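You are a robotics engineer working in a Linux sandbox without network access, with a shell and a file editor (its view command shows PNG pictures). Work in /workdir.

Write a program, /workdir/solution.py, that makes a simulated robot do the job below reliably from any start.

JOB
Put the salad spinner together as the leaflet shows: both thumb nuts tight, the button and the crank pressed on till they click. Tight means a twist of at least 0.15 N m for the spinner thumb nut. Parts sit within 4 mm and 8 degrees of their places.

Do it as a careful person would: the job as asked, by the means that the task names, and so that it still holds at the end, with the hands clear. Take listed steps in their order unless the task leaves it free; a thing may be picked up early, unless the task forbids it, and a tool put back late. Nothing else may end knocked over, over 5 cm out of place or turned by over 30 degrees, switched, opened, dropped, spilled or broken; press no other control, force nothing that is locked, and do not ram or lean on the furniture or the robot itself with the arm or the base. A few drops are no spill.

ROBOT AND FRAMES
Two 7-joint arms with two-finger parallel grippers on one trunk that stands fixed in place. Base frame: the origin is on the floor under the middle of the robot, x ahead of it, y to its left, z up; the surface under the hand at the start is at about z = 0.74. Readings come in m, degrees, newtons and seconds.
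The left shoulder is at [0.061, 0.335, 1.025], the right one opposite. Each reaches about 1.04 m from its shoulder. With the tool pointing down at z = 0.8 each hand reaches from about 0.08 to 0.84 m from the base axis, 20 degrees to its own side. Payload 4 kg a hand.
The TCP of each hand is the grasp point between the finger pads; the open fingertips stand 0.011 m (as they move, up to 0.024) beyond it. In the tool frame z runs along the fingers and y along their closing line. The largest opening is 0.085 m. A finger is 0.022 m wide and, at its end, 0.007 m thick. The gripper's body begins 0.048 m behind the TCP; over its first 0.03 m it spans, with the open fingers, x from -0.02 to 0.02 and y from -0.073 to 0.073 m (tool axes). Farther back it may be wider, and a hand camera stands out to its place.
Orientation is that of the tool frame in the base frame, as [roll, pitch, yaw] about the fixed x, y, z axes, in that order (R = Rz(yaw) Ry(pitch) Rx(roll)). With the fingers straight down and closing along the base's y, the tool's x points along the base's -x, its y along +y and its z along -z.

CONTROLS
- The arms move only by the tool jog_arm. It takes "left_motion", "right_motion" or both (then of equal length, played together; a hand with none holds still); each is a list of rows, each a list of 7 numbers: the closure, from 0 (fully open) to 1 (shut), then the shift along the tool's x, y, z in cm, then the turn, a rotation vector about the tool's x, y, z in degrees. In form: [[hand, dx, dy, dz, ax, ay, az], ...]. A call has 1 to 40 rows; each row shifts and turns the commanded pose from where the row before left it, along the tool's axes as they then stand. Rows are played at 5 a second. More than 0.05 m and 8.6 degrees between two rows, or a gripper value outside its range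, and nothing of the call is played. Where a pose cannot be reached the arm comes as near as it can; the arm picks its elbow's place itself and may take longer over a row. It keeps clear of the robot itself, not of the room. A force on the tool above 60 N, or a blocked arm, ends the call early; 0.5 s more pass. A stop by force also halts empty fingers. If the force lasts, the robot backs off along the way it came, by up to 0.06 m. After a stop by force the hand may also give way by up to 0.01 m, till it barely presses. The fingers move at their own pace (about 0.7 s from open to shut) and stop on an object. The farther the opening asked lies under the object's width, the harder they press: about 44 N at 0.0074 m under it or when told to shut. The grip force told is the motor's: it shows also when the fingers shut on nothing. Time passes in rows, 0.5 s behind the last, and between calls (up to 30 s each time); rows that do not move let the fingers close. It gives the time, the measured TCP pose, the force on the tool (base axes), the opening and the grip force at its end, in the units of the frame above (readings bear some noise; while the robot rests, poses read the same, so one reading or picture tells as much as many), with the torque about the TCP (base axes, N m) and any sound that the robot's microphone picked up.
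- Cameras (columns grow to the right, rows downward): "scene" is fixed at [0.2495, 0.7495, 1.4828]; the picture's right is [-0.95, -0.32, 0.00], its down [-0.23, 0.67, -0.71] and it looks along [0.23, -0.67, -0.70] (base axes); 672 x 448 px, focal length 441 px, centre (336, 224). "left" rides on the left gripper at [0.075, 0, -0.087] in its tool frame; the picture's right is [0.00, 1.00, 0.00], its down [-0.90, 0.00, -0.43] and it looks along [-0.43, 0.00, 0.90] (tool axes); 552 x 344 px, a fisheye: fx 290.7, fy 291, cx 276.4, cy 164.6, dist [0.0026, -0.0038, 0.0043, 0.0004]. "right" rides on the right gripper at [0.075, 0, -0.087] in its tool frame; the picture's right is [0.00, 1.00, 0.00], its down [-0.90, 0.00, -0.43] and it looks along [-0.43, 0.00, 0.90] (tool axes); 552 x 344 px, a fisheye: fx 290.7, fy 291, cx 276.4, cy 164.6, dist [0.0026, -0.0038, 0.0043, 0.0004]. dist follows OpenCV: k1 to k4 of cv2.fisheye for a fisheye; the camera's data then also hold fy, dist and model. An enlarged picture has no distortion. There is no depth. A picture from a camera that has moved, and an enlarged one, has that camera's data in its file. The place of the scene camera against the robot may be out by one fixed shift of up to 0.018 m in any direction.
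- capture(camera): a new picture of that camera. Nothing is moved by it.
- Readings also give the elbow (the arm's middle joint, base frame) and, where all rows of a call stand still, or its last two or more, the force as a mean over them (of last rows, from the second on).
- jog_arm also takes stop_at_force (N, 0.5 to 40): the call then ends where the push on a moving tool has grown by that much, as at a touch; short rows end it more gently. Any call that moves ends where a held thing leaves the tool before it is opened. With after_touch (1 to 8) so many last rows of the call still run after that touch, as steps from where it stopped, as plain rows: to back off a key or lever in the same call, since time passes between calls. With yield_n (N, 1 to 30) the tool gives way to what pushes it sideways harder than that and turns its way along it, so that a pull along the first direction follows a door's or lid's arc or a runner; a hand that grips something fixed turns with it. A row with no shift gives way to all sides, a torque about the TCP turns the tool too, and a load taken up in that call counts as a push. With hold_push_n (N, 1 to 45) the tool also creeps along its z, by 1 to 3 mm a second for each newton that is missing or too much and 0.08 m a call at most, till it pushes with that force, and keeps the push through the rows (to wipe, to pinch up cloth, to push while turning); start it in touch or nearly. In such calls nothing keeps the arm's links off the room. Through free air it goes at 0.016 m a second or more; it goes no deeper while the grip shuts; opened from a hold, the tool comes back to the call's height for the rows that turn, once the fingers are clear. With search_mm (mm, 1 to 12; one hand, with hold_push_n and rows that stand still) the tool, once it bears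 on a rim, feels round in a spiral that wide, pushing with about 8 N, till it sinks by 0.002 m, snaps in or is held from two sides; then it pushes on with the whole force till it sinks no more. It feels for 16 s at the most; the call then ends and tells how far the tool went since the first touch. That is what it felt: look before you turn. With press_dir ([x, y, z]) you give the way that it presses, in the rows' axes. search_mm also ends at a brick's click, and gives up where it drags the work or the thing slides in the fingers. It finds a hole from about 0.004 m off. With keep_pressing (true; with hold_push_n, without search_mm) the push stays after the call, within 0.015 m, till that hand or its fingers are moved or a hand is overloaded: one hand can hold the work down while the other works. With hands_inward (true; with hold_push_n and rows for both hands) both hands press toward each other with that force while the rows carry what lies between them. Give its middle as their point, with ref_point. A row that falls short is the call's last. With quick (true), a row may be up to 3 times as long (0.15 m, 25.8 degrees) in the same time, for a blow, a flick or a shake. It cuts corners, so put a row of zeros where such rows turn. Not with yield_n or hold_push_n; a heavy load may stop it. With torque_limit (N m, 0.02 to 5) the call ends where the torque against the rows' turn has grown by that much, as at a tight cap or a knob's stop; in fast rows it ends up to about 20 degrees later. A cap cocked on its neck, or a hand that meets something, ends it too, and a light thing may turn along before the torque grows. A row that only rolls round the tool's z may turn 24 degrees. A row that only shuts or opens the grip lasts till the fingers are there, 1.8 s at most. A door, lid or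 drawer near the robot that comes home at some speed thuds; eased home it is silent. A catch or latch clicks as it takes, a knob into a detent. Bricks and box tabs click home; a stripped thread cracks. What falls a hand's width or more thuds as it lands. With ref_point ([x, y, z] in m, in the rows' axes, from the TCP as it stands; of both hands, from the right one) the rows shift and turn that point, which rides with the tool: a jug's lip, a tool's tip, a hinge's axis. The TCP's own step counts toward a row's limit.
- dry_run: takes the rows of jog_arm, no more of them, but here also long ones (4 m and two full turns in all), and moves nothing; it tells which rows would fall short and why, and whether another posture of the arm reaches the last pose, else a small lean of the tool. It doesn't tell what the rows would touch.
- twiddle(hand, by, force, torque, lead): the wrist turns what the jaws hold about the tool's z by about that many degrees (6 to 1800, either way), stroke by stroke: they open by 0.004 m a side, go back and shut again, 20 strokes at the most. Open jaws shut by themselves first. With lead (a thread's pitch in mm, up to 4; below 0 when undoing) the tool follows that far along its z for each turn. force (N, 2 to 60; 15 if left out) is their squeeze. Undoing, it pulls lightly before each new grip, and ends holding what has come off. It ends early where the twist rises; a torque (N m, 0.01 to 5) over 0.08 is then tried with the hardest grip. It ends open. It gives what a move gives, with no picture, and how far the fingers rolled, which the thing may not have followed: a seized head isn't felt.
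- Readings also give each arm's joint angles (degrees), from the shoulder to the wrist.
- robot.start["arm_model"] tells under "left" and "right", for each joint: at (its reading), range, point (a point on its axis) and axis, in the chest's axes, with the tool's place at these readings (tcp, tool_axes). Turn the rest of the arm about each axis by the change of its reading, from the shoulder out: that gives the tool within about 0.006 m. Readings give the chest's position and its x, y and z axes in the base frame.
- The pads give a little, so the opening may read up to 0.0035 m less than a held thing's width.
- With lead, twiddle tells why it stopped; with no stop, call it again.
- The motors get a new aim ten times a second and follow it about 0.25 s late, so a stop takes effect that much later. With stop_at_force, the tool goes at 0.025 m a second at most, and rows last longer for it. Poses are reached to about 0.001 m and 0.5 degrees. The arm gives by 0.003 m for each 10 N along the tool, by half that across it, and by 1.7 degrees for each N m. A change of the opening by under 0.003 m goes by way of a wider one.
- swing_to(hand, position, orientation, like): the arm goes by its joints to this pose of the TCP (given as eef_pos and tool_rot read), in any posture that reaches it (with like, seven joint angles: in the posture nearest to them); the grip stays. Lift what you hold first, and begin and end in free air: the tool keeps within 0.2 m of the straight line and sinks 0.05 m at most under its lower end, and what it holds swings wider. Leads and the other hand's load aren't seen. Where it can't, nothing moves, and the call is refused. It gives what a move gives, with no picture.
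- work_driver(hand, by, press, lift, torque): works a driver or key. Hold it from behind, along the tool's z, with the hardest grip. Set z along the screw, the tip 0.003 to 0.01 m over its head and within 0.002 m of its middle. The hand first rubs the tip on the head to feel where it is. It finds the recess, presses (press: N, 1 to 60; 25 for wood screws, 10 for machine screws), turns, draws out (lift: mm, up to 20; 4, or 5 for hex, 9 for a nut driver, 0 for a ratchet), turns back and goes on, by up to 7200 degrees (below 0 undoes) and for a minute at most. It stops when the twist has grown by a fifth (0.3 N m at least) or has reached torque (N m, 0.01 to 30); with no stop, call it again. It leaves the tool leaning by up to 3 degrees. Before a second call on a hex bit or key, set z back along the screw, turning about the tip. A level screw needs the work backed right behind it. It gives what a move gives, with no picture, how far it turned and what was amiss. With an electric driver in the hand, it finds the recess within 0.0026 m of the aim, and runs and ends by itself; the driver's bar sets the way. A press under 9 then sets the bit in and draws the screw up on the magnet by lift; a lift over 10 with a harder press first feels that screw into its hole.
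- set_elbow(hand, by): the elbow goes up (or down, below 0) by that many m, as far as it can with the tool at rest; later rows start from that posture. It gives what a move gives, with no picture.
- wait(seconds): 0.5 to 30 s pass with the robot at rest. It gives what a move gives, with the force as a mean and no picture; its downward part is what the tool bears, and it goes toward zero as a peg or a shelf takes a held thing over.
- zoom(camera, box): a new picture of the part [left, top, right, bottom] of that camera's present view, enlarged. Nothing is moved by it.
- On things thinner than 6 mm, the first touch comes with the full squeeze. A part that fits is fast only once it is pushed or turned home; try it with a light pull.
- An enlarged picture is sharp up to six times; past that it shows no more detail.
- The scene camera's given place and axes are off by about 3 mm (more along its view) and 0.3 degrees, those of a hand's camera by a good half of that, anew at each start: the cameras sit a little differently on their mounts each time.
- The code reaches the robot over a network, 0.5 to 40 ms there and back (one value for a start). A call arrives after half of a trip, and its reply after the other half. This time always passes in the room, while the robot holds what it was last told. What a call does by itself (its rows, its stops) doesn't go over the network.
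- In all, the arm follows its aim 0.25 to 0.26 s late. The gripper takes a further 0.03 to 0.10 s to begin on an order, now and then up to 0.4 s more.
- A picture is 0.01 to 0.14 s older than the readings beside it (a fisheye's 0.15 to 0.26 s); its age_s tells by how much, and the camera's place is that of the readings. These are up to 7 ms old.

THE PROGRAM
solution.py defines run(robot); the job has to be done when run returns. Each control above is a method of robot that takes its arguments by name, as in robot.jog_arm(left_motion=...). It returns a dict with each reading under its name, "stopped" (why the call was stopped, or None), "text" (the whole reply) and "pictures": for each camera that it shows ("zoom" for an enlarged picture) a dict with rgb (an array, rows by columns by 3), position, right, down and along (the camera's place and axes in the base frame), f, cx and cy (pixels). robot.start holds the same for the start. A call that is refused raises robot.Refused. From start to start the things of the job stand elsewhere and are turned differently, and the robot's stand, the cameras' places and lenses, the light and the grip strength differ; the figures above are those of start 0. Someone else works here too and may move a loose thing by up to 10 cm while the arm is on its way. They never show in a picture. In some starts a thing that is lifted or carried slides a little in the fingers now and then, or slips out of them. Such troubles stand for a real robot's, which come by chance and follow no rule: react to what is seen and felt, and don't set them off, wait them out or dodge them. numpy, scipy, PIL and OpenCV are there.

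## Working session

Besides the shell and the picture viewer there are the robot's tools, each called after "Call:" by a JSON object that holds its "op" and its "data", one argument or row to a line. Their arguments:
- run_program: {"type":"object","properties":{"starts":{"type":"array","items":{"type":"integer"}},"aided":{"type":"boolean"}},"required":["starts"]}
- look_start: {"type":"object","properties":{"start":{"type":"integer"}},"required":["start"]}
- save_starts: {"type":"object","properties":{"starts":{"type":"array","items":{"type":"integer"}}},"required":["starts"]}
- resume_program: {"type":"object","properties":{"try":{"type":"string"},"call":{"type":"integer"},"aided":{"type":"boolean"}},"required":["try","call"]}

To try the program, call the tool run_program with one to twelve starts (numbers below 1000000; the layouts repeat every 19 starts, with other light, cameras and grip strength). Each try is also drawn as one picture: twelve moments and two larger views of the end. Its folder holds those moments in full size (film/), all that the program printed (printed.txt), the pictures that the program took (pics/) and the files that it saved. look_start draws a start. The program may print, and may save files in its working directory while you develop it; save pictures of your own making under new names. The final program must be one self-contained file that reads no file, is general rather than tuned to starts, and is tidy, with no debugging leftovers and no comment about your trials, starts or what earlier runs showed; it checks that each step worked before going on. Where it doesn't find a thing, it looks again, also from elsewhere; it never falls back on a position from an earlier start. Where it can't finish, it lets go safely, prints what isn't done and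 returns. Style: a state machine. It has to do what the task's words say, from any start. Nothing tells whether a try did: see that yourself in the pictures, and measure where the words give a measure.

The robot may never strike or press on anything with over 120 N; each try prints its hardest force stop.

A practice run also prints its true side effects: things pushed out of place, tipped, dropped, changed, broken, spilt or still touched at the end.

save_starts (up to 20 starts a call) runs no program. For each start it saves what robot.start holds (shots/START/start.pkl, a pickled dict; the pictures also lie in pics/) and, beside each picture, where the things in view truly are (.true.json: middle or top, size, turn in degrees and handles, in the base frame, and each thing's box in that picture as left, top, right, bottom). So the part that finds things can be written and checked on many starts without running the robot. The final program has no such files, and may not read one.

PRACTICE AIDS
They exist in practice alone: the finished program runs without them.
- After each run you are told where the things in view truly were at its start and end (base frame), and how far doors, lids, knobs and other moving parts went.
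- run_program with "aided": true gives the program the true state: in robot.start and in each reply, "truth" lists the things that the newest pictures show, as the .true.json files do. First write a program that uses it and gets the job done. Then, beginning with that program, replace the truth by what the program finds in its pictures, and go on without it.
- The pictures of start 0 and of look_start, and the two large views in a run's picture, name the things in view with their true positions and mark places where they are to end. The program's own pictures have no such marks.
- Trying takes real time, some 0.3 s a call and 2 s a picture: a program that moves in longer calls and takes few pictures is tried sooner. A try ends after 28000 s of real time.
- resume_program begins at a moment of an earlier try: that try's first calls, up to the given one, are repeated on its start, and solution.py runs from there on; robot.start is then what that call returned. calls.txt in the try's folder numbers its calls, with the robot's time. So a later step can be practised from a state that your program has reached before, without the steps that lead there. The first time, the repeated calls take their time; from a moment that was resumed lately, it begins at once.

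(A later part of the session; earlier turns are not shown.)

```bash
cd /workdir/dev; ls -la; cat build.sh; cat p1_geo.py
```

```text
total 156
drwxr-xr-x 4 agent agent  4096 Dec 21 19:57 .
drwxr-xr-x 8 agent agent  4096 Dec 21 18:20 ..
-rw-r--r-- 1 agent agent   278 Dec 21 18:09 Cl.pk
-rw-r--r-- 1 agent agent   278 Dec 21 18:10 Cr.pk
drwxr-xr-x 2 agent agent  4096 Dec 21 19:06 __pycache__
-rw-r--r-- 1 agent agent  2506 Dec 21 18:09 ba.py
-rw-r--r-- 1 agent agent  2984 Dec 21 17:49 base0.py
-rwxr-xr-x 1 agent agent   104 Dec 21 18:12 build.sh
-rw-r--r-- 1 agent agent  1675 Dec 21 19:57 lib.py
-rw-r--r-- 1 agent agent  1321 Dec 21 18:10 m1.py
-rw-r--r-- 1 agent agent   473 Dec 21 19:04 m2.py
drwxr-xr-x 2 agent agent  4096 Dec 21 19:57 old
-rw-r--r-- 1 agent agent  3571 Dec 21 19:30 old_shapes.py
-rw-r--r-- 1 agent agent  6418 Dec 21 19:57 p1_geo.py
-rw-r--r-- 1 agent agent  8025 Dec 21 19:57 p2_shapes.py
-rw-r--r-- 1 agent agent 26387 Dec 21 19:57 p3_vision.py
-rw-r--r-- 1 agent agent  5990 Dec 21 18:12 p4_arm.py
-rw-r--r-- 1 agent agent   470 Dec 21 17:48 t1.py
-rw-r--r-- 1 agent agent  1563 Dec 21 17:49 t2.py
-rw-r--r-- 1 agent agent  1444 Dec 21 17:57 t3.py
-rw-r--r-- 1 agent agent  1340 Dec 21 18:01 t4.py
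-rw-r--r-- 1 agent agent   680 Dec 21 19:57 t5.py
-rw-r--r-- 1 agent agent  2194 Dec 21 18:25 x1.py
-rw-r--r-- 1 agent agent  2343 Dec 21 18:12 x2.py
-rw-r--r-- 1 agent agent  1159 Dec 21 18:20 x3.py
-rw-r--r-- 1 agent agent   970 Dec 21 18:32 x4.py
-rw-r--r-- 1 agent agent  1121 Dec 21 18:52 x5.py
-rw-r--r-- 1 agent agent  2606 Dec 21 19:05 x6.py
-rw-r--r-- 1 agent agent  2615 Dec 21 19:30 x7.py
-rw-r--r-- 1 agent agent  2201 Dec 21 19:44 x8.py
#!/bin/bash
cd /workdir/dev; cat p[0-9]*.py "$@" > ../solution.py; python3 -m py_compile ../solution.py
"""Puts the salad spinner together as its leaflet shows.

The hand cameras find each part and measure its pose by fitting a model of it to their pictures. The nearer arm
picks it up (and stands it up first if it lies), measures it again in the fingers, and sets it in by touch.
A state machine (class Job) runs these steps, checks each of them and goes back where one did not work.
Lengths are in metres, except in the models of the parts and of the hand, which are in millimetres.
"""
import copy
import functools
from typing import NamedTuple

import cv2
import numpy as np
from scipy.spatial.transform import Rotation

MM = 0.001
TABLE = 0.74
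UP = np.array([0.0, 0.0, 1.0])
DOWN = np.diag([-1.0, 1.0, -1.0])


# ---------------------------------------------------------------- geometry

def unit(v):
    v = np.asarray(v, float)
    return v / (np.linalg.norm(v, axis=-1, keepdims=True) + 1e-12)


def rot(vector):
    """Rotation matrix of a rotation vector (radians)."""
    return cv2.Rodrigues(np.asarray(vector, float))[0]


def rotvec(R):
    return Rotation.from_matrix(R).as_rotvec()


def about(axis, degrees):
    return rot(unit(axis) * np.radians(degrees))


def frame(R=None, p=(0, 0, 0)):
    T = np.eye(4)
    if R is not None:
        T[:3, :3] = R
    T[:3, 3] = p
    return T


def inv(T):
    return frame(T[:3, :3].T, -T[:3, :3].T @ T[:3, 3])


def apply(T, points):
    return np.asarray(points, float) @ T[:3, :3].T + T[:3, 3]


def shifted(T, by):
    return frame(T[:3, :3], T[:3, 3] + by)


def angle(a, b):
    return float(np.degrees(np.arccos(np.clip(unit(a) @ unit(b), -1, 1))))


def tilt(T):
    return angle(T[:3, 2], UP)


def heading(v):
    return float(np.degrees(np.arctan2(v[1], v[0])))


def wrap(degrees):
    return (degrees + 180) % 360 - 180


def level(degrees):
    return np.array([np.cos(np.radians(degrees)), np.sin(np.radians(degrees)), 0.0])


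def swing(a, b):
    """The shortest rotation that takes direction a to direction b."""
    axis = np.cross(a, b)
    if np.linalg.norm(axis) < 1e-9:
        axis = np.cross(a, [0.6, 0.8, 0.1])
    return about(axis, angle(a, b))


def span(a, b):
    """Distance of two points seen from above."""
    return float(np.hypot(a[0] - b[0], a[1] - b[1]))


def tool_down(yaw):
    return about(UP, yaw) @ DOWN


def circle(radius, z, at=(0, 0), count=48):
    a = np.arange(count) * 2 * np.pi / count
    return np.c_[at[0] + radius * np.cos(a), at[1] + radius * np.sin(a), np.full(count, z)]


class Turned:
    """A body of revolution, given by (radius, height) pairs; with a bore it is a tube."""

    def __init__(self, profile, at=(0, 0), bore=0.0, kind='plain'):
        self.profile = np.array(profile, float) * MM
        self.at, self.bore, self.kind = np.array(at, float) * MM, bore * MM, kind
        self.radius = self.profile[:, 0].max()
        self.low, self.high = self.profile[:, 1].min(), self.profile[:, 1].max()
        count = 96 if self.radius > 0.03 else 32
        self.corners = np.vstack([circle(r, z, self.at, count) for r, z in self.profile])

    def shifted(self, by):
        body = copy.copy(self)
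        body.profile, body.at, body.corners = self.profile + [0, by[2]], self.at + by[:2], self.corners + by
        body.low, body.high = self.low + by[2], self.high + by[2]
        return body

    def distance(self, P):
        radial = np.hypot(P[:, 0] - self.at[0], P[:, 1] - self.at[1])
        a = radial - np.interp(P[:, 2], self.profile[:, 1], self.profile[:, 0])
        if self.bore:
            a = np.maximum(a, self.bore - radial)
        b = np.maximum(self.low - P[:, 2], P[:, 2] - self.high)
        return np.hypot(np.maximum(a, 0), np.maximum(b, 0)) + np.minimum(np.maximum(a, b), 0)

    def hides(self, P, eye, margin):
        """Which of the points P this body hides from the eye."""
        d, q = eye - P, P[:, :2] - self.at
        a = (d[:, :2] ** 2).sum(1) + 1e-14
        b = (q * d[:, :2]).sum(1)
        root = b * b - a * ((q * q).sum(1) - (self.radius + margin) ** 2)
        s = np.sqrt(np.maximum(root, 0))
        dz = np.where(np.abs(d[:, 2]) < 1e-9, 1e-9, d[:, 2])
        t0, t1 = (self.low - margin - P[:, 2]) / dz, (self.high + margin - P[:, 2]) / dz
        enter = np.maximum(np.maximum((-b - s) / a, np.minimum(t0, t1)), 0)
        leave = np.minimum(np.minimum((-b + s) / a, np.maximum(t0, t1)), 1)
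        return (root > 0) & (enter < leave)

    def skin(self, step):
        """Points on the body's side."""
        heights = np.linspace(self.low, self.high, int((self.high - self.low) / step) + 2)
        count = int(2 * np.pi * self.radius / step) + 6
        return np.vstack([circle(self.radius, z, self.at, count) for z in heights])


class Block:
    """A box, given by its ranges along x, y and z."""

    def __init__(self, xs, ys, zs, kind='plain'):
        self.lo, self.hi = np.sort(np.array([xs, ys, zs], float) * MM, axis=1).T
        self.kind = kind
        self.corners = np.array([[x, y, z] for x in xs for y in ys for z in zs], float) * MM

    def shifted(self, by):
        body = copy.copy(self)
        body.lo, body.hi, body.corners = self.lo + by, self.hi + by, self.corners + by
        return body

    def distance(self, P):
        q = np.maximum(self.lo - P, P - self.hi)

    def hides(self, P, eye, margin):
        d = eye - P
        d = np.where(np.abs(d) < 1e-9, 1e-9, d)
        t0, t1 = (self.lo - margin - P) / d, (self.hi + margin - P) / d
        return np.maximum(np.minimum(t0, t1).max(1), 0) < np.minimum(np.maximum(t0, t1).min(1), 1)

    def skin(self, step):
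        """Points on the box's faces."""
        ticks = [np.linspace(a, b, int((b - a) / step) + 2) for a, b in zip(self.lo, self.hi)]
        P = np.stack(np.meshgrid(*ticks), -1).reshape(-1, 3)
        return P[((P == self.lo) | (P == self.hi)).any(1)]


def peg(radius, low, high, chamfer=0.0, **more):
    top = [(radius, high - chamfer), (radius - chamfer, high)] if chamfer else [(radius, high)]
    return Turned([(radius, low)] + top, **more)


def ring(radius, z, at=(0, 0)):
    """A circular edge that shows from above."""
    return circle(radius * MM, z * MM, np.array(at) * MM, 96 if radius > 30 else 32)


def rectangle(xs, ys, z):
    return np.array([(xs[0], ys[0], z), (xs[1], ys[0], z), (xs[1], ys[1], z), (xs[0], ys[1], z)], float) * MM
```

```bash
cd /workdir/dev; cat p2_shapes.py
```

```text
# ---------------------------------------------------------------- the parts

class Handle(NamedTuple):
    """An upright stretch of a part that the fingers can close on, and the height for the fingertips on it."""
    width: float
    low: float
    high: float
    tips: float
    at: tuple = (0, 0)
    flat: bool = False


class Shape:
    """A rigid thing. Its frame has the origin in the middle of its foot, and z upward as it sits in the spinner.

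    bodies: convex pieces whose outlines show. Their kind is 'plain', 'toothed' (the outline is ragged),
        'white' (not of the thing's colour) or 'faint' (the outline is of no use).
    edges: further edges on its upper side.
    solids: what the hand has to keep clear of, where that differs from the bodies.
    socket: whether a blind hole in the foot is all that tells its two ends apart.
    """

    def __init__(self, name, colour, bodies, edges=(), solids=None, handles=(), round_=True, socket=False):
        self.name, self.colour, self.bodies, self.edges = name, colour, bodies, list(edges)
        self.solids = bodies if solids is None else solids
        self.handles, self.round, self.socket = handles, round_, socket
        self.corners = np.vstack([body.corners for body in self.solids + bodies] + self.edges)
        low, high = self.corners.min(0), self.corners.max(0)
        self.height, self.middle = high[2], (low + high) / 2
        self.size = 2 * np.linalg.norm(self.corners - self.middle, axis=1).max()

    def centre(self, T):
        return apply(T, self.middle)

    def lowest(self, T):
        return apply(T, self.corners)[:, 2].min()

    def distance(self, P):
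        return min(solid.distance(P).min() for solid in self.solids)

    def flipped(self, T):
        return T @ frame(about([1, 0, 0], 180), [0, 0, self.height])


def joined(name, members):
    """One shape out of (shape, offset in mm) pairs."""
    bodies, edges = [], []
    for shape, offset in members:
        by = np.array(offset, float) * MM
        bodies += [body.shifted(by) for body in shape.bodies]
        edges += [edge + by for edge in shape.edges]
    return Shape(name, None, bodies, edges, round_=False)


def gear(name, colour, radius, bore):
    bodies = [peg(radius, 0, 7.4, kind='toothed'), peg(7.5, 7.4, 17.3)]
    return Shape(name, colour, bodies, [ring(bore, 17.3)], handles=[Handle(15, 7.4, 17.3, 9)])


STUDS = [(-56, 0), (13, 17)]
LID_PEGS = ([peg(4.5, 10, 30.5, at=at) for at in STUDS] + [peg(3, 30.5, 46, 1, at=at) for at in STUDS]
            + [peg(3, 10, 25.7, 0.6, at=(x, 0)) for x in (22, 54)] + [peg(9.5, 10, 17, at=(-24, 0))])

BOWL = Shape('bowl', None, [peg(2.5, 3, 16, 0.8)], [ring(85, 100), ring(82.2, 100)],
             [peg(85, 0, 100, bore=82), peg(85, 0, 3), peg(2.5, 0, 16)])
BUSH = Shape('pivot bush', 'dark', [peg(8, 0, 16, 1)], handles=[Handle(16, 0, 15, 7.5)], socket=True)
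BASKET = Shape('basket', None, [peg(14, 2, 17)], [ring(75.5, 78), ring(73, 78)],
               [peg(75.5, 0, 78, bore=72.5), peg(75, 0, 2.5), peg(14, 0, 17)], [Handle(28, 2.5, 17, 6.5)])
DISC = Shape('drive disc', 'yellow', [peg(76.6, 5.8, 8.2), peg(12, 8.2, 17.5), peg(4.5, 17.5, 42, 1.8)],
             solids=[peg(72.5, 0, 6), peg(76.6, 5.8, 8.2), peg(12, 8.2, 17.5), peg(4.5, 17.5, 42)],
             handles=[Handle(9, 17.5, 40, 20)])
LID = Shape('lid', 'green', LID_PEGS, [ring(88, 22), ring(85, 22), ring(7, 17, (-24, 0))],
            LID_PEGS + [peg(88, 7, 22, bore=85), peg(85, 0, 10)],
            [Handle(9, 10, 30.5, 14.5, STUDS[1])], round_=False)
LID_OUTLINE = Shape('lid', 'green', [peg(88, 8, 22)])
PINION = gear('red pinion', 'red', 10.2, 5)
IDLER = gear('blue idler gear', 'blue', 12, 3.55)
CRANK_GEAR = Shape('orange crank gear', 'orange',
                   [peg(20, 0, 7.4, kind='toothed'), peg(9, 7.4, 17), peg(5.5, 17, 40, 1.4)],
                   handles=[Handle(11, 17, 38.5, 21)])
PLUNGER = Shape('brake plunger', 'purple', [peg(6.5, 0, 17.7), peg(4, 17.7, 36, 1)],
                handles=[Handle(8, 17.7, 35, 20.5), Handle(13, 0, 17.7, 9)])
COVER = Shape('gear cover', None, [Block((-67, 79), (-26, 26), (0, 23), kind='faint')],
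              [rectangle((-67, 79), (-26, 26), 23), ring(4.85, 23, (-24, 0)), ring(6, 23, (54, 0))]
              + [ring(3.65, 23, at) for at in STUDS],
              handles=[Handle(52, 0, 23, 9, (6, 0), flat=True)], round_=False)
NUT = Shape('thumb nut', 'dark', [peg(12.5, 0, 14)], [ring(3.3, 14)], handles=[Handle(25, 0, 14, 7)])
BUTTON = Shape('brake button', 'red', [peg(8, 0, 14, 1)], handles=[Handle(16, 0, 13, 6)], socket=True)
CRANK = Shape('crank', 'green',
              [peg(9.5, 0, 21.7, 1), Block((7.5, 50), (-6.2, 6.2), (15.8, 20.6)),
               Turned([(5.6, 20.6), (10, 26.4), (10, 43), (7, 46)], at=(43.3, 0), kind='white')],
              handles=[Handle(19, 0, 20.7, 7), Handle(20, 26.4, 43, 28, (43.3, 0))], round_=False)
CRANK_AT_REST = about([0, 1, 0], 21.5)

BOARD_PEGS = [peg(3.5, 8, 24, at=(-110, -125)), peg(3, 8, 24, at=(-50, -125)), peg(10, 8, 18, at=(90, -122)),
              peg(5.5, 8, 24, at=(100, 62)), peg(7.5, 8, 24, at=(100, 19))]
BOARD = Shape('board', None, [Block((-150, 150), (-160, 160), (0, 8), kind='faint')],
              [rectangle((-150, 150), (-160, 160), 8)], round_=False)
PEG_BOARD = Shape('board', None, BOARD_PEGS, solids=BOARD.solids + BOARD_PEGS, round_=False)

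LOOKALIKES = {BUSH: NUT, NUT: BUSH, PINION: BUTTON, BUTTON: PINION}


class Step(NamedTuple):
    """One step of the leaflet.

    seat: where the part's foot goes, in the spinner's frame (the bowl's foot, x along the lid's row of gears).
    entry: how far above that the part first meets what it goes on.
    onto: a part with some play of its own that it goes on, and which is measured by itself.
    finish: 'screw' or 'click' where setting the part down is not all.
    """
    shape: Shape
    seat: tuple
    entry: float
    onto: Shape = None
    finish: str = None
    turn: float = 0.0

    def pose(self, spinner):
        return spinner @ frame(about(UP, self.turn), np.array(self.seat) * MM)


STEPS = [
    Step(BUSH, (0, 0, 4), 12),
    Step(BASKET, (0, 0, 7), 13),
    Step(DISC, (0, 0, 79), 7, onto=BASKET),
    Step(LID, (0, 0, 93), 21, onto=DISC),
    Step(PINION, (0, 0, 103), 18),
    Step(IDLER, (22, 0, 103), 16),
    Step(CRANK_GEAR, (54, 0, 103), 16),
    Step(PLUNGER, (-24, 0, 103), 7),
    Step(COVER, (0, 0, 103.7), 19),
    Step(NUT, (*STUDS[0], 127), 12, finish='screw'),
    Step(NUT, (*STUDS[1], 127), 12, finish='screw'),
    Step(BUTTON, (-24, 0, 131), 8, onto=PLUNGER, finish='click'),
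    Step(CRANK, (54, 0, 128.5), 14.5, onto=CRANK_GEAR, finish='click', turn=-90),
]


def finger_blocks(gap):
    """The two fingers with their links, in the tool's frame (gap in metres)."""
    h, t = gap / MM / 2, reach_of_tips(gap) / MM
    blocks = []
    for s in (-1, 1):
        blocks += [Block((-11, 11), (s * h, s * (h + 7)), (t - 37.5, t)),
                   Block((-9, 9), (s * (h + 7), s * (h + 14)), (t - 37.5, t - 7)),
                   Block((-14, 14), (s * (h + 1), s * (h + 22)), (t - 52, t - 30)),
                   Block((-20, 20), (s * (h + 1), s * (h + 34)), (t - 62, t - 41)),
                   Block((-20, 20), (0, s * (64 + h / 4.5)), (-95, -48))]
    return blocks


def reach_of_tips(gap):
    """How far the fingertips stand beyond the TCP at an opening."""
    return float(np.interp(gap, [0, 0.025, 0.0425, 0.059, 0.073, 0.085], [24, 23.8, 22, 18.9, 15, 10.6])) * MM


WRIST_SKIN = np.vstack([peg(39, -150, -78).skin(0.015), peg(48, -330, -150).skin(0.025),
                        Block((57, 94), (-16, 16), (-106, -72)).skin(0.008),
                        Block((40, 85), (-48, 48), (-185, -145)).skin(0.025)])


@functools.lru_cache(64)
def hand_skin(gap):
    """Points all over the hand, its camera and the wrist, in the tool's frame."""
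    steps = [2.5, 3.5, 5, 7, 10] * 2
    return np.vstack([block.skin(step * MM) for block, step in zip(finger_blocks(gap), steps)] + [WRIST_SKIN])
```

```bash
cd /workdir/dev; cat p3_vision.py
```

```text
# ---------------------------------------------------------------- pictures

HUES = {'red': (-25, 14, 0.38), 'orange': (15, 29, 0.55), 'yellow': (37, 58, 0.5),
        'green': (72, 160, 0.24), 'blue': (195, 240, 0.25), 'purple': (250, 332, 0.2)}


def disk(radius):
    size = 2 * max(int(round(radius)), 1) + 1
    return cv2.getStructuringElement(cv2.MORPH_ELLIPSE, (size, size))


def paint(image, uv, value):
    """Fills the convex hull of some pixel positions."""
    hull = cv2.convexHull(np.round(np.clip(uv, -2e4, 2e4) * 8).astype(np.int32))
    cv2.fillConvexPoly(image, hull, value, shift=3)


def sample(image, uv):
    uv = np.atleast_2d(uv).astype(np.float32)
    grid = uv if uv.ndim == 3 else uv[None]
    values = cv2.remap(image, grid[..., 0], grid[..., 1], cv2.INTER_LINEAR, borderMode=cv2.BORDER_REPLICATE)
    return values if uv.ndim == 3 else values[0]


def told_place(picture):
    u, _, vt = np.linalg.svd(np.array([picture['right'], picture['down'], picture['along']], float).T)
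    return frame(u @ vt, picture['position'])


class Camera:
    """The lens of a picture at some place; `blind` marks the pixels that the hand and its load cover."""

    def __init__(self, picture, T):
        self.f = np.array([picture['f'], picture.get('fy', picture['f'])], float)
        self.c = np.array([picture['cx'], picture['cy']], float) - 0.5
        self.dist = picture['dist'] if picture.get('model') == 'fisheye' else None
        self.height, self.width = picture['rgb'].shape[:2]
        self.blind = np.zeros((self.height, self.width), np.uint8)
        self.T = T

    @property
    def eye(self):
        return self.T[:3, 3]

    def bend(self, t):
        k = self.dist
        return t * (1 + k[0] * t ** 2 + k[1] * t ** 4 + k[2] * t ** 6 + k[3] * t ** 8)

    def project(self, P):
        Q = (np.asarray(P, float) - self.eye) @ self.T[:3, :3]
        if self.dist is None:
            return Q[..., :2] / np.maximum(Q[..., 2:], 1e-3) * self.f + self.c
        r = np.hypot(Q[..., 0], Q[..., 1]) + 1e-12
        return Q[..., :2] * (self.bend(np.arctan2(r, Q[..., 2])) / r)[..., None] * self.f + self.c

    def ray(self, uv):
        q = (np.asarray(uv, float) - self.c) / self.f
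        if self.dist is None:
            return unit(np.append(q, 1.0)) @ self.T[:3, :3].T
        r = np.linalg.norm(q) + 1e-12
        t = r * r / self.bend(r)
        return np.append(q / r * np.sin(t), np.cos(t)) @ self.T[:3, :3].T

    def on_level(self, uv, z):
        d = self.ray(uv)
        return self.eye + np.multiply.outer((z - self.eye[2]) / min(d[2], -1e-3), d)

    def scale(self, P):
        """Pixels per metre at a point."""
        return self.f[0] / np.linalg.norm(P - self.eye)

    def cover(self, bodies, T):
        for body in bodies:
            paint(self.blind, self.project(apply(T, body.corners if self.dist is None else body.skin(0.02))), 1)

    def sees(self, uv):
        inside = ((uv > 2) & (uv < [self.width - 3, self.height - 3])).all(-1)
        u, v = np.moveaxis(np.where(inside[..., None], uv + 0.5, 0).astype(int), -1, 0)
        return inside & (self.blind[v, u] == 0)


class View(Camera):
    """A picture, with its camera's place corrected by that camera's calibration."""

    def __init__(self, picture, correction):
        self.told = told_place(picture)
        super().__init__(picture, self.told @ correction)
        self.rgb = np.ascontiguousarray(picture['rgb'], np.uint8)
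        self.masks = {}

    def tones(self):
        """The picture, smoothed, and with the shades brought up."""
        return np.sqrt(cv2.GaussianBlur(self.rgb.astype(np.float32), (0, 0), 0.9) + 10) * 20

    def mask(self, colour):
        """The pixels of a colour; 'dark' is what is much darker than all around it."""
        if colour not in self.masks:
            rgb = cv2.GaussianBlur(self.rgb.astype(np.float32) / 255, (0, 0), 0.5 if self.dist else 1.2)
            hue, saturation, value = cv2.split(cv2.cvtColor(rgb, cv2.COLOR_RGB2HSV))
            if colour == 'dark':
                shrink = min(1.0, 600 * max(self.eye[2] - TABLE - 0.03, 0.1) / self.f[0])
                small = cv2.resize(value, None, fx=shrink, fy=shrink, interpolation=cv2.INTER_AREA)
                around = cv2.morphologyEx(cv2.medianBlur(small, 3), cv2.MORPH_CLOSE, disk(11))
                mask = value < 0.58 * cv2.resize(around, value.shape[::-1])
            else:
                low, high, least = HUES[colour]
                mask = ((hue - low) % 360 < high - low) & (saturation > least) & (value > 0.07)
            self.masks[colour] = (mask & (self.blind == 0)).astype(np.uint8)
        return self.masks[colour]

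    def blob(self, shape, P):
        """The patch of a shape's colour near the point P, with its gaps filled; None where there is none."""
        scale, mask = self.scale(P), self.mask(shape.colour)
        if shape.colour == 'dark' and self.dist is None:
            mask = cv2.morphologyEx(mask, cv2.MORPH_OPEN, disk(1.6 * MM * scale))
        mask = cv2.morphologyEx(mask, cv2.MORPH_CLOSE, disk(min(2.5 * MM * scale, 14)))
        u, v = self.project(P)
        reach = (0.5 * shape.size + 0.004) * scale
        best, most = None, 0.02 * (shape.size * scale) ** 2
        for line in cv2.findContours(mask, cv2.RETR_EXTERNAL, cv2.CHAIN_APPROX_SIMPLE)[0]:
            area = cv2.contourArea(line) + len(line) / 2
            if most < area < 2 * (shape.size * scale) ** 2:
                worth = area * (1 + min(cv2.pointPolygonTest(line, (u, v), True), 0) / reach)
                if worth > most:
                    best, most = line, worth
        return None if best is None else cv2.drawContours(np.zeros_like(mask), [best], 0, 1, -1)


# ---------------------------------------------------------------- fitting shapes to pictures

def along_loop(P, uv, spacing):
    """Evenly spaced points of a closed line, with their normals in the picture."""
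    step, run = np.roll(uv, -1, 0) - uv, np.roll(P, -1, 0) - P
    length = np.linalg.norm(step, axis=1) + 1e-9
    ends = np.cumsum(length)
    count = int(np.clip(ends[-1] / spacing, 12, 200))
    s = (np.arange(count) + 0.5) * ends[-1] / count
    i = np.searchsorted(ends, s)
    share = 1 - (ends[i] - s) / length[i]
    return P[i] + run[i] * share[:, None], step[i][:, ::-1] * [1, -1] / length[i, None]


def contour(shape, T, view):
    """The edges of a shape that a view shows.

    Gives their points, their outward normals in the picture, which of them border the shape's patch of colour,
    and which of them are crisp.
    """
    eye = apply(inv(T), view.eye)
    spacing = 7 if view.dist is None else 3
    lines, owners = [], []
    for k, body in enumerate(shape.bodies):
        if body.kind != 'faint':
            uv = view.project(apply(T, body.corners))
            hull = cv2.convexHull(uv.astype(np.float32), returnPoints=False)[:, 0]
            lines.append(along_loop(body.corners[hull], uv[hull], spacing))
            owners.append(k)
    for edge in shape.edges:
        if unit(eye - edge[0])[2] > 0.15:
            lines.append(along_loop(edge, view.project(apply(T, edge)), spacing))
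            owners.append(-1)
    if not lines:
        return np.zeros((0, 3)), np.zeros((0, 2)), np.zeros(0, bool), np.zeros(0, bool)
    P, n = np.vstack([line[0] for line in lines]), np.vstack([line[1] for line in lines])
    owner = np.repeat(owners, [len(line[0]) for line in lines])
    kind = np.array([body.kind for body in shape.bodies] + ['edge'])[owner]
    keep, border = view.sees(view.project(apply(T, P))), (kind == 'plain') | (kind == 'toothed')
    behind = P + unit(P - eye) * shape.size
    for k, body in enumerate(shape.bodies):
        keep &= (owner == k) | ~body.hides(P, eye, -0.15 * MM)
        if shape.colour and body.kind != 'white':
            border &= (owner == k) | ~body.hides(behind, eye, -0.15 * MM)
    return apply(T, P[keep]), n[keep], border[keep], kind[keep] != 'toothed'


def strongest_edges(view, uv, n, reach):
    """Along each normal: the offset of the best edge within reach (pixels), and how clear it is (0 to 1)."""
    half = int(np.ceil(reach)) + 3
    s = np.arange(-half, half + 1.0)
    line = uv[:, None] + s[None, :, None] * n[:, None]
    side = n[:, None, ::-1] * [1.5, -1.5]
    profile = sum(sample(view.tones, line + k * side) for k in (-1, 0, 1)) / 3
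    slope = np.linalg.norm(profile[:, 2:] - profile[:, :-2], axis=2)
    s = s[1:-1]
    peak = np.zeros_like(slope, bool)
    peak[:, 2:-2] = (slope[:, 2:-2] >= slope[:, 1:-3]) & (slope[:, 2:-2] > slope[:, 3:-1])
    score = peak * np.sqrt(slope) * np.exp(-0.5 * (s / reach) ** 2)
    i = np.clip(score.argmax(1), 2, len(s) - 3)
    rows = np.arange(len(uv))
    a, b, c = slope[rows, i - 1], slope[rows, i], slope[rows, i + 1]
    offset = s[i] + np.clip(0.5 * (a - c) / np.minimum(a - 2 * b + c, -1e-6), -0.5, 0.5)
    return offset, np.clip((b - 2) / 10, 0, 1) * (score.max(1) > 0)


def border_distance(blob):
    """For each pixel, how far outside a patch it lies (below 0 inside)."""
    outside, inside = (cv2.distanceTransform(m, cv2.DIST_L2, 5) for m in (1 - blob, blob))
    return np.where(blob > 0, 0.5 - inside, outside - 0.5).astype(np.float32)


def edge_rows(view, P, n, pivot):
    """How far points move along their normals in a view (pixels) for a shift, and for a turn about the pivot."""
    uv = view.project(P)
    slope = np.stack([((view.project(P + 1e-5 * e) - uv) * n).sum(1) / 1e-5 for e in np.eye(3)], 1)
    return np.c_[slope, np.cross(P - pivot, slope)]


def misfits(shape, T, view, reach, border=None, rough=False):
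    """Contour points with their normals, how far off the picture shows them (pixels), and weights.

    The border of the colour patch stands in for ragged edges; a rough fit goes by that border alone.
    """
    P, n, outer, crisp = contour(shape, T, view)
    if len(P) == 0:
        return P, n, np.zeros(0), np.zeros(0)
    uv = view.project(P)
    if rough:
        offset, weight = np.zeros(len(P)), np.zeros(len(P))
    else:
        offset, weight = strongest_edges(view, uv, n, max(reach * view.scale(shape.centre(T)), 2.0))
        weight *= crisp
    if border is not None:
        use = outer & (rough | ~crisp)
        offset[use], weight[use] = -sample(border, uv)[use], 1.0
    return P, n, offset, weight


def robust_step(A, r, weight, width, stiffness, pull):
    """Least squares with a prior (stiffness, pull), in which residuals far over their width count little."""
    x = np.zeros(A.shape[1])
    for _ in range(4):
        w = weight / (1 + ((r - A @ x) / width) ** 2) / (2 * width) ** 2
        x = np.linalg.solve((A.T * w) @ A + stiffness, (A.T * w) @ r + stiffness @ pull)
    return x


def moved(T, pivot, x):
    """T turned about a point by x[3:] and shifted by x[:3]."""
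    R = rot(x[3:])
    return frame(R, pivot - R @ pivot + x[:3]) @ T


def slack(shifts, turns, axes=np.eye(3)):
    """A prior: how far a pose may be off along (mm) and about (degrees) some axes."""
    K = np.zeros((6, 6))
    K[:3, :3] = axes @ np.diag((np.array(shifts) * MM) ** -2.0) @ axes.T
    K[3:, 3:] = axes @ np.diag(np.radians(turns) ** -2.0) @ axes.T
    return K


FREE = slack((15, 15, 10), (25, 25, 25))
LEVEL = slack((15, 15, 10), (0.01, 0.01, 25))


def refine(shape, T, views, reaches, prior=FREE, borders=None, rough=False, about_pose=None):
    """Moves a pose till the shape's edges lie on those in the views; reaches (mm) are the search ranges in turn."""
    home = T if about_pose is None else about_pose
    for reach in np.array(reaches) * MM:
        pivot, terms = shape.centre(T), []
        for view, border in zip(views, borders or [None] * len(views)):
            P, n, offset, weight = misfits(shape, T, view, reach, border, rough)
            width = max(0.4 * reach * view.scale(pivot), 1.0)
            terms.append((edge_rows(view, P, n, pivot), offset, weight, np.full(len(P), width)))
        pull = np.r_[shape.centre(home) - pivot, rotvec(home[:3, :3] @ T[:3, :3].T)]
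        T = moved(T, pivot, robust_step(*(np.concatenate(column) for column in zip(*terms)), prior, pull))
    return T


def agreement(shape, T, views, within=0.3):
    """The share of a shape's crisp edges that the views show in their places (within mm), and their number."""
    found, count = 0.0, 0
    for view in views:
        P, n, _, crisp = contour(shape, T, view)
        if crisp.any():
            width = max(within * MM * view.scale(shape.centre(T)), 1.0)
            offset, weight = strongest_edges(view, view.project(P[crisp]), n[crisp], 2.5 * width)
            found += (np.minimum(2 * weight, 1) * np.exp(-0.5 * (offset / width) ** 2)).sum()
            count += int(crisp.sum())
    return found / max(count, 1), count


class Patch:
    """A shape's patch of colour in a view, cut out small for comparing it with drawn outlines."""
    SIDE = 72

    def __init__(self, shape, view, blob, P):
        self.shape, self.view, self.blob = shape, view, blob
        rows, columns = np.nonzero(blob)
        self.middle = np.array([columns.mean(), rows.mean()])
        self.zoom = self.SIDE / (1.7 * shape.size * view.scale(P))
        ticks = (np.arange(self.SIDE) - self.SIDE / 2) / self.zoom
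        grid = np.stack(np.meshgrid(ticks, ticks), -1) + self.middle
        self.open = view.sees(grid)
        self.seen = (sample(blob.astype(np.float32), grid) > 0.5) & self.open

    def border(self):
        return border_distance(self.blob)

    def drawn(self, T):
        image, eye = np.zeros((self.SIDE, self.SIDE), np.uint8), apply(inv(T), self.view.eye)
        for body in sorted(self.shape.bodies, key=lambda b: -np.linalg.norm(b.corners.mean(0) - eye)):
            uv = (self.view.project(apply(T, body.corners)) - self.middle) * self.zoom + self.SIDE / 2
            paint(image, uv, int(body.kind != 'white'))
        return (image > 0) & self.open

    def overlap(self, T):
        drawn = self.drawn(T)
        return (drawn & self.seen).sum() / max((drawn | self.seen).sum(), 1)

    def miss(self, T):
        """How far the drawn outline's middle lies from that of the patch (pixels of the view)."""
        rows, columns = np.nonzero(self.drawn(T))
        if len(rows) == 0:
            return np.zeros(2)
        return (np.array([columns.mean(), rows.mean()]) - self.SIDE / 2) / self.zoom


def meeting_point(lines, near):
    """The point nearest to some (origin, direction) lines; where they leave it open, nearest to `near`."""
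    A, b = 1e-3 * np.eye(3), 1e-3 * near
    for origin, d in lines:
        across = np.eye(3) - np.outer(d, d)
        A, b = A + across, b + across @ origin
    return np.linalg.solve(A, b)


def attitudes(shape):
    """The ways in which a shape may stand or lie."""
    if shape is CRANK:
        rests = [np.eye(3), CRANK_AT_REST, about([0, 1, 0], 38), about([0, 1, 0], 209),
                 about([1, 0, 0], 90), about([1, 0, 0], -90)]
        return [about(UP, yaw) @ R for R in rests for yaw in range(0, 360, 18)]
    if shape.size > 0.1:
        return [np.eye(3)]
    tilts = [(0, 1), (20, 6), (42, 10), (66, 12), (90, 14)]
    if len(shape.bodies) > 1:
        tilts += [(114, 12), (138, 8), (160, 5), (180, 1)]
    return [about(level(360 * k / count), degrees) for degrees, count in tilts for k in range(count)]


def poses_by_colour(shape, views, P, keep=3):
    """Fits a coloured shape near P to its patches in the views. Gives (overlap, pose) pairs and the patches."""
    blobs = [(view, view.blob(shape, P)) for view in views]
    patches = [Patch(shape, view, blob, P) for view, blob in blobs if blob is not None]
    if len(patches) < min(2, len(views)):
        return [], patches
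    P = meeting_point([(p.view.eye, p.view.ray(p.middle)) for p in patches], P)
    tried = []
    for R in attitudes(shape):
        T = frame(R, P - R @ shape.middle)
        lines = [(p.view.eye, p.view.ray(p.view.project(P) - p.miss(T))) for p in patches]
        T = shifted(T, meeting_point(lines, P) - P)
        tried.append((np.mean([p.overlap(T) for p in patches]) + 0.02 * (tilt(T) < 1), T))
    starts = []
    for _, T in sorted(tried, key=lambda pair: -pair[0]):
        if len(starts) < keep and all(np.linalg.norm(T[:3, 2 if shape.round else slice(3)]
                                                     - S[:3, 2 if shape.round else slice(3)]) > 0.6 for S in starts):
            starts.append(T)
    views, borders = [p.view for p in patches], [p.border for p in patches]
    poses = [refine(shape, T, views, (4, 3, 2, 1.5), borders=borders, rough=True) for T in starts]
    return sorted(((np.mean([p.overlap(T) for p in patches]), T) for T in poses), key=lambda pair: -pair[0]), patches


def hollowness(shape, T, views):
    """How much darker the middle of a part's foot looks than its rim; None where no view shows the foot."""
    found = []
    for view in views:
        facing = -unit(view.eye - T[:3, 3]) @ T[:3, 2]
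        if facing > 0.14:
            hole, rim = (sample(view.rgb, view.project(apply(T, ring(r, 0)))).mean(1) for r in (2, 6))
            found.append((facing, 1 - np.percentile(hole, 30) / (np.median(rim) + 1)))
    return max(found)[1] if found else None


def levelled(shape, T):
    return moved(T, shape.centre(T), np.r_[0, 0, 0, rotvec(swing(T[:3, 2], UP))])


def polish(shape, T, views, reaches, borders=None):
    """Refines a pose; one that is all but level is taken to stand flat."""
    T = refine(shape, T, views, reaches, borders=borders)
    if tilt(T) < 0.15 / shape.size:
        T = refine(shape, levelled(shape, T), views, reaches[-2:], LEVEL, borders)
    return T


def measure(shape, T, views):
    """The pose of a loose part from enlarged pictures, given about where it is: (quality from 0 to 1, pose)."""
    if shape is LID:
        return measure_lid(T, views)
    if shape.colour is None:
        starts = [T] if shape.round else [T, T @ frame(about(UP, 180), 2 * shape.middle * [1, 1, 0])]
        starts = [shifted(S, [0, 0, dz]) for S in starts for dz in (0, -0.005, 0.005)]
        poses = [polish(shape, S, views, (8, 6, 4, 3, 2, 1.2, 0.8, 0.5)) for S in starts]
        return max(((agreement(shape, S, views, 0.5)[0], S) for S in poses), key=lambda pair: pair[0])
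    poses, patches = poses_by_colour(shape, views, shape.centre(T))
    best = (0.0, T)
    for overlap, S in poses:
        if overlap > poses[0][0] - 0.08:
            S = polish(shape, S, [p.view for p in patches], (1.5, 1, 0.7, 0.5), [p.border for p in patches])
            quality = 0.7 * np.mean([p.overlap(S) for p in patches]) + 0.3 * agreement(shape, S, views)[0]
            best = max(best, (quality + 0.01 * (tilt(S) < 1), S), key=lambda pair: pair[0])
    quality, T = best
    if shape.socket:
        foot, head = (hollowness(shape, S, views) for S in (T, shape.flipped(T)))
        if (0.22 if head is None else head) > (0.22 if foot is None else foot):
            T = polish(shape, shape.flipped(T), views, (0.7, 0.5))
    return quality, T


def measure_lid(T, views):
    poses, _ = poses_by_colour(LID_OUTLINE, views, LID.centre(T))
    if poses and poses[0][0] > 0.8:
        T = poses[0][1]
    rim, pegs = Shape('rim', None, [], LID.edges[:2]), Shape('pegs', None, LID.bodies, LID.edges[2:])
    T = refine(rim, T, views, (3, 2, 1, 0.7))
    turned = [T @ frame(about(UP, yaw)) for yaw in range(0, 360, 4)]
    turned.sort(key=lambda S: -agreement(pegs, S, views, 0.8)[0])
    poses = [polish(LID, S, views, (2.5, 1.5, 1, 0.7, 0.5)) for S in turned[:4]]
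    T = max(poses, key=lambda S: agreement(pegs, S, views)[0])
    return agreement(LID, T, views, 0.5)[0], T


def calibrate(shape, T, views, correction):
    """Works out how a hand's camera sits on its mount, from views of one resting part from several sides."""
    prior = np.zeros((12, 12))
    prior[:6, :6], prior[6:, 6:] = FREE, slack((1.5, 1.5, 1.5), (0.2, 0.2, 0.2))
    for reach in np.array((4, 3, 2, 1.5, 1, 0.7, 0.5, 0.4)) * MM:
        pivot, terms = shape.centre(T), []
        for view in views:
            P, n, offset, weight = misfits(shape, T, view, reach)
            own, axes = -edge_rows(view, P, n, view.eye), view.T[:3, :3]
            rows = np.c_[edge_rows(view, P, n, pivot), own[:, :3] @ axes, own[:, 3:] @ axes]
            terms.append((rows, offset, weight, np.full(len(P), max(0.4 * reach * view.scale(pivot), 1.5))))
        pull = np.r_[np.zeros(6), -correction[:3, 3], -rotvec(correction[:3, :3])]
        x = robust_step(*(np.concatenate(column) for column in zip(*terms)), prior, pull)
        T, correction = moved(T, pivot, x[:6]), correction @ frame(rot(x[9:]), x[6:9])
        for view in views:
            view.T = view.told @ correction
    return T, correction


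# ---------------------------------------------------------------- finding things on the table

WORK_AREA = np.array([[0.16, -0.76], [0.86, 0.76]])


def nearest_views(views, P, count):
    seeing = [view for view in views if view.sees(view.project(P + ring(8, 0)[::8])).all()]
    return sorted(seeing, key=lambda view: np.linalg.norm(view.eye - P))[:count]


def spots_by_colour(shape, views, top):
    """Points below the height `top` where several views show a patch of the shape's colour and size."""
    heights = np.arange(TABLE + 0.004, top, 0.004)
    soft = [cv2.GaussianBlur(view.mask(shape.colour).astype(np.float32), (0, 0), 1.5) for view in views]
    spots = []
    for view in views:
        _, _, stats, middles = cv2.connectedComponentsWithStats(view.mask(shape.colour))
        for (_, _, width, height, area), uv in zip(stats[1:], middles[1:]):
            line = view.on_level(uv, heights)
            size = shape.size * view.scale(line[2])
            if not (0.06 * size ** 2 < area and max(width, height) < 1.9 * size
                    and (WORK_AREA[0] < line[2, :2]).all() and (line[2, :2] < WORK_AREA[1]).all()):
                continue
            votes, voters = np.zeros(len(line)), np.full(len(line), 0.5)
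            for other, image in zip(views, soft):
                if other is not view:
                    seen = other.sees(other.project(line)) * (np.linalg.norm(line - other.eye, axis=1) < 0.62)
                    votes, voters = votes + seen * sample(image, other.project(line)), voters + seen
            score = votes / voters - 0.5 * np.abs(heights - TABLE - 0.014)
            spots.append((score.max() * min(1.0, area / (0.2 * size ** 2)), line[score.argmax()]))
    distinct = []
    for score, P in sorted(spots, key=lambda pair: -pair[0]):
        if score > 0.08 and all(span(P, Q) > 0.55 * shape.size for Q in distinct):
            distinct.append(P)
    return distinct


def edge_map(views, z, step):
    """The work area from above at one height: the edges' strengths, with their directions doubled (two layers)."""
    xs, ys = (np.arange(a, b, step) for a, b in WORK_AREA.T)
    grid = np.stack([*np.meshgrid(xs, ys, indexing='ij'), np.full((len(xs), len(ys)), z)], -1)
    total, count = np.zeros(grid.shape[:2], np.complex64), np.full(grid.shape[:2], 0.3, np.float32)
    for view in views:
        uv = view.project(grid)
        weight = cv2.erode(view.sees(uv).astype(np.float32), disk(2))
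        weight *= ((view.eye[2] - z) / np.linalg.norm(grid - view.eye, axis=-1)) ** 4
        image = sample(view.tones, uv)
        square = ((np.gradient(image, axis=0) + 1j * np.gradient(image, axis=1)) ** 2).sum(2)
        total += weight * square / (np.abs(square) + 6)
        count += weight
    total /= count
    return [cv2.GaussianBlur(np.ascontiguousarray(layer), (0, 0), 0.8) for layer in (total.real, total.imag)]


def spots_by_edges(shape, views, floor, count):
    """Level poses of a shape standing at about the height `floor`, where the views show the outline of its top."""
    step, loop = (0.004 if shape.size > 0.3 else 0.002), shape.edges[0]
    layers = edge_map(views, floor + loop[0, 2], step)
    half = int(shape.size / 2 / step) + 2
    best, yaws = np.full(layers[0].shape, -1, np.float32), np.zeros(layers[0].shape)
    for yaw in [0] if shape.round else np.arange(0, 180, 2 if shape.size > 0.3 else 4):
        flat = ((loop - shape.middle) @ about(UP, yaw).T)[:, :2] / step + half
        at, n = along_loop(flat, flat, 1.0)
        kernel = np.zeros((2 * half + 1, 2 * half + 1), np.complex64)
        np.add.at(kernel, tuple(np.round(at).astype(int).T), (n[:, 0] + 1j * n[:, 1]) ** 2 / len(n))
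        score = sum(cv2.filter2D(layer, -1, np.ascontiguousarray(part), borderType=cv2.BORDER_CONSTANT)
                    for layer, part in zip(layers, (kernel.real, kernel.imag)))
        yaws[score > best] = yaw
        best = np.maximum(best, score)
    found = []
    for _ in range(count):
        i, j = np.unravel_index(best.argmax(), best.shape)
        R = about(UP, yaws[i, j])
        middle = np.r_[WORK_AREA[0] + np.array([i, j]) * step, floor]
        found.append((float(best[i, j]), frame(R, middle - R @ shape.middle * [1, 1, 0])))
        cv2.circle(best, (int(j), int(i)), int(0.3 * shape.size / step), -1, -1)
    return found


def sightings(shape, views, taken, top=TABLE + 0.06):
    """Likely poses of a shape in some whole pictures, best first; `taken(P)` tells where it need not be sought."""
    found = []
    if shape.colour is None:
        for floor in np.arange(TABLE + 0.004, top - 0.03, 0.03) if shape is not BOWL else [TABLE]:
            for score, T in spots_by_edges(shape, views, floor, 6):
                near = nearest_views(views, shape.centre(T), 3)
                if score > 0.1 and near and not taken(shape.centre(T)):
                    T = refine(shape, T, near, (6, 4, 3), slack((5, 5, 4), (3, 3, 3)))
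                    found.append((score + 0.3 * agreement(shape, T, near)[0], T))
    else:
        outline = LID_OUTLINE if shape is LID else shape
        for P in [P for P in spots_by_colour(outline, views, top) if not taken(P)][:6]:
            near = nearest_views(views, P, 3)
            for overlap, T in poses_by_colour(outline, near, P, 1)[0] if near else []:
                above = outline.lowest(T) - TABLE
                if overlap > 0.4 and above > -0.015:
                    found.append((overlap - 4 * max(0.0, above - 0.014) * (top < TABLE + 0.1), T))
    return sorted(found, key=lambda pair: -pair[0])
```

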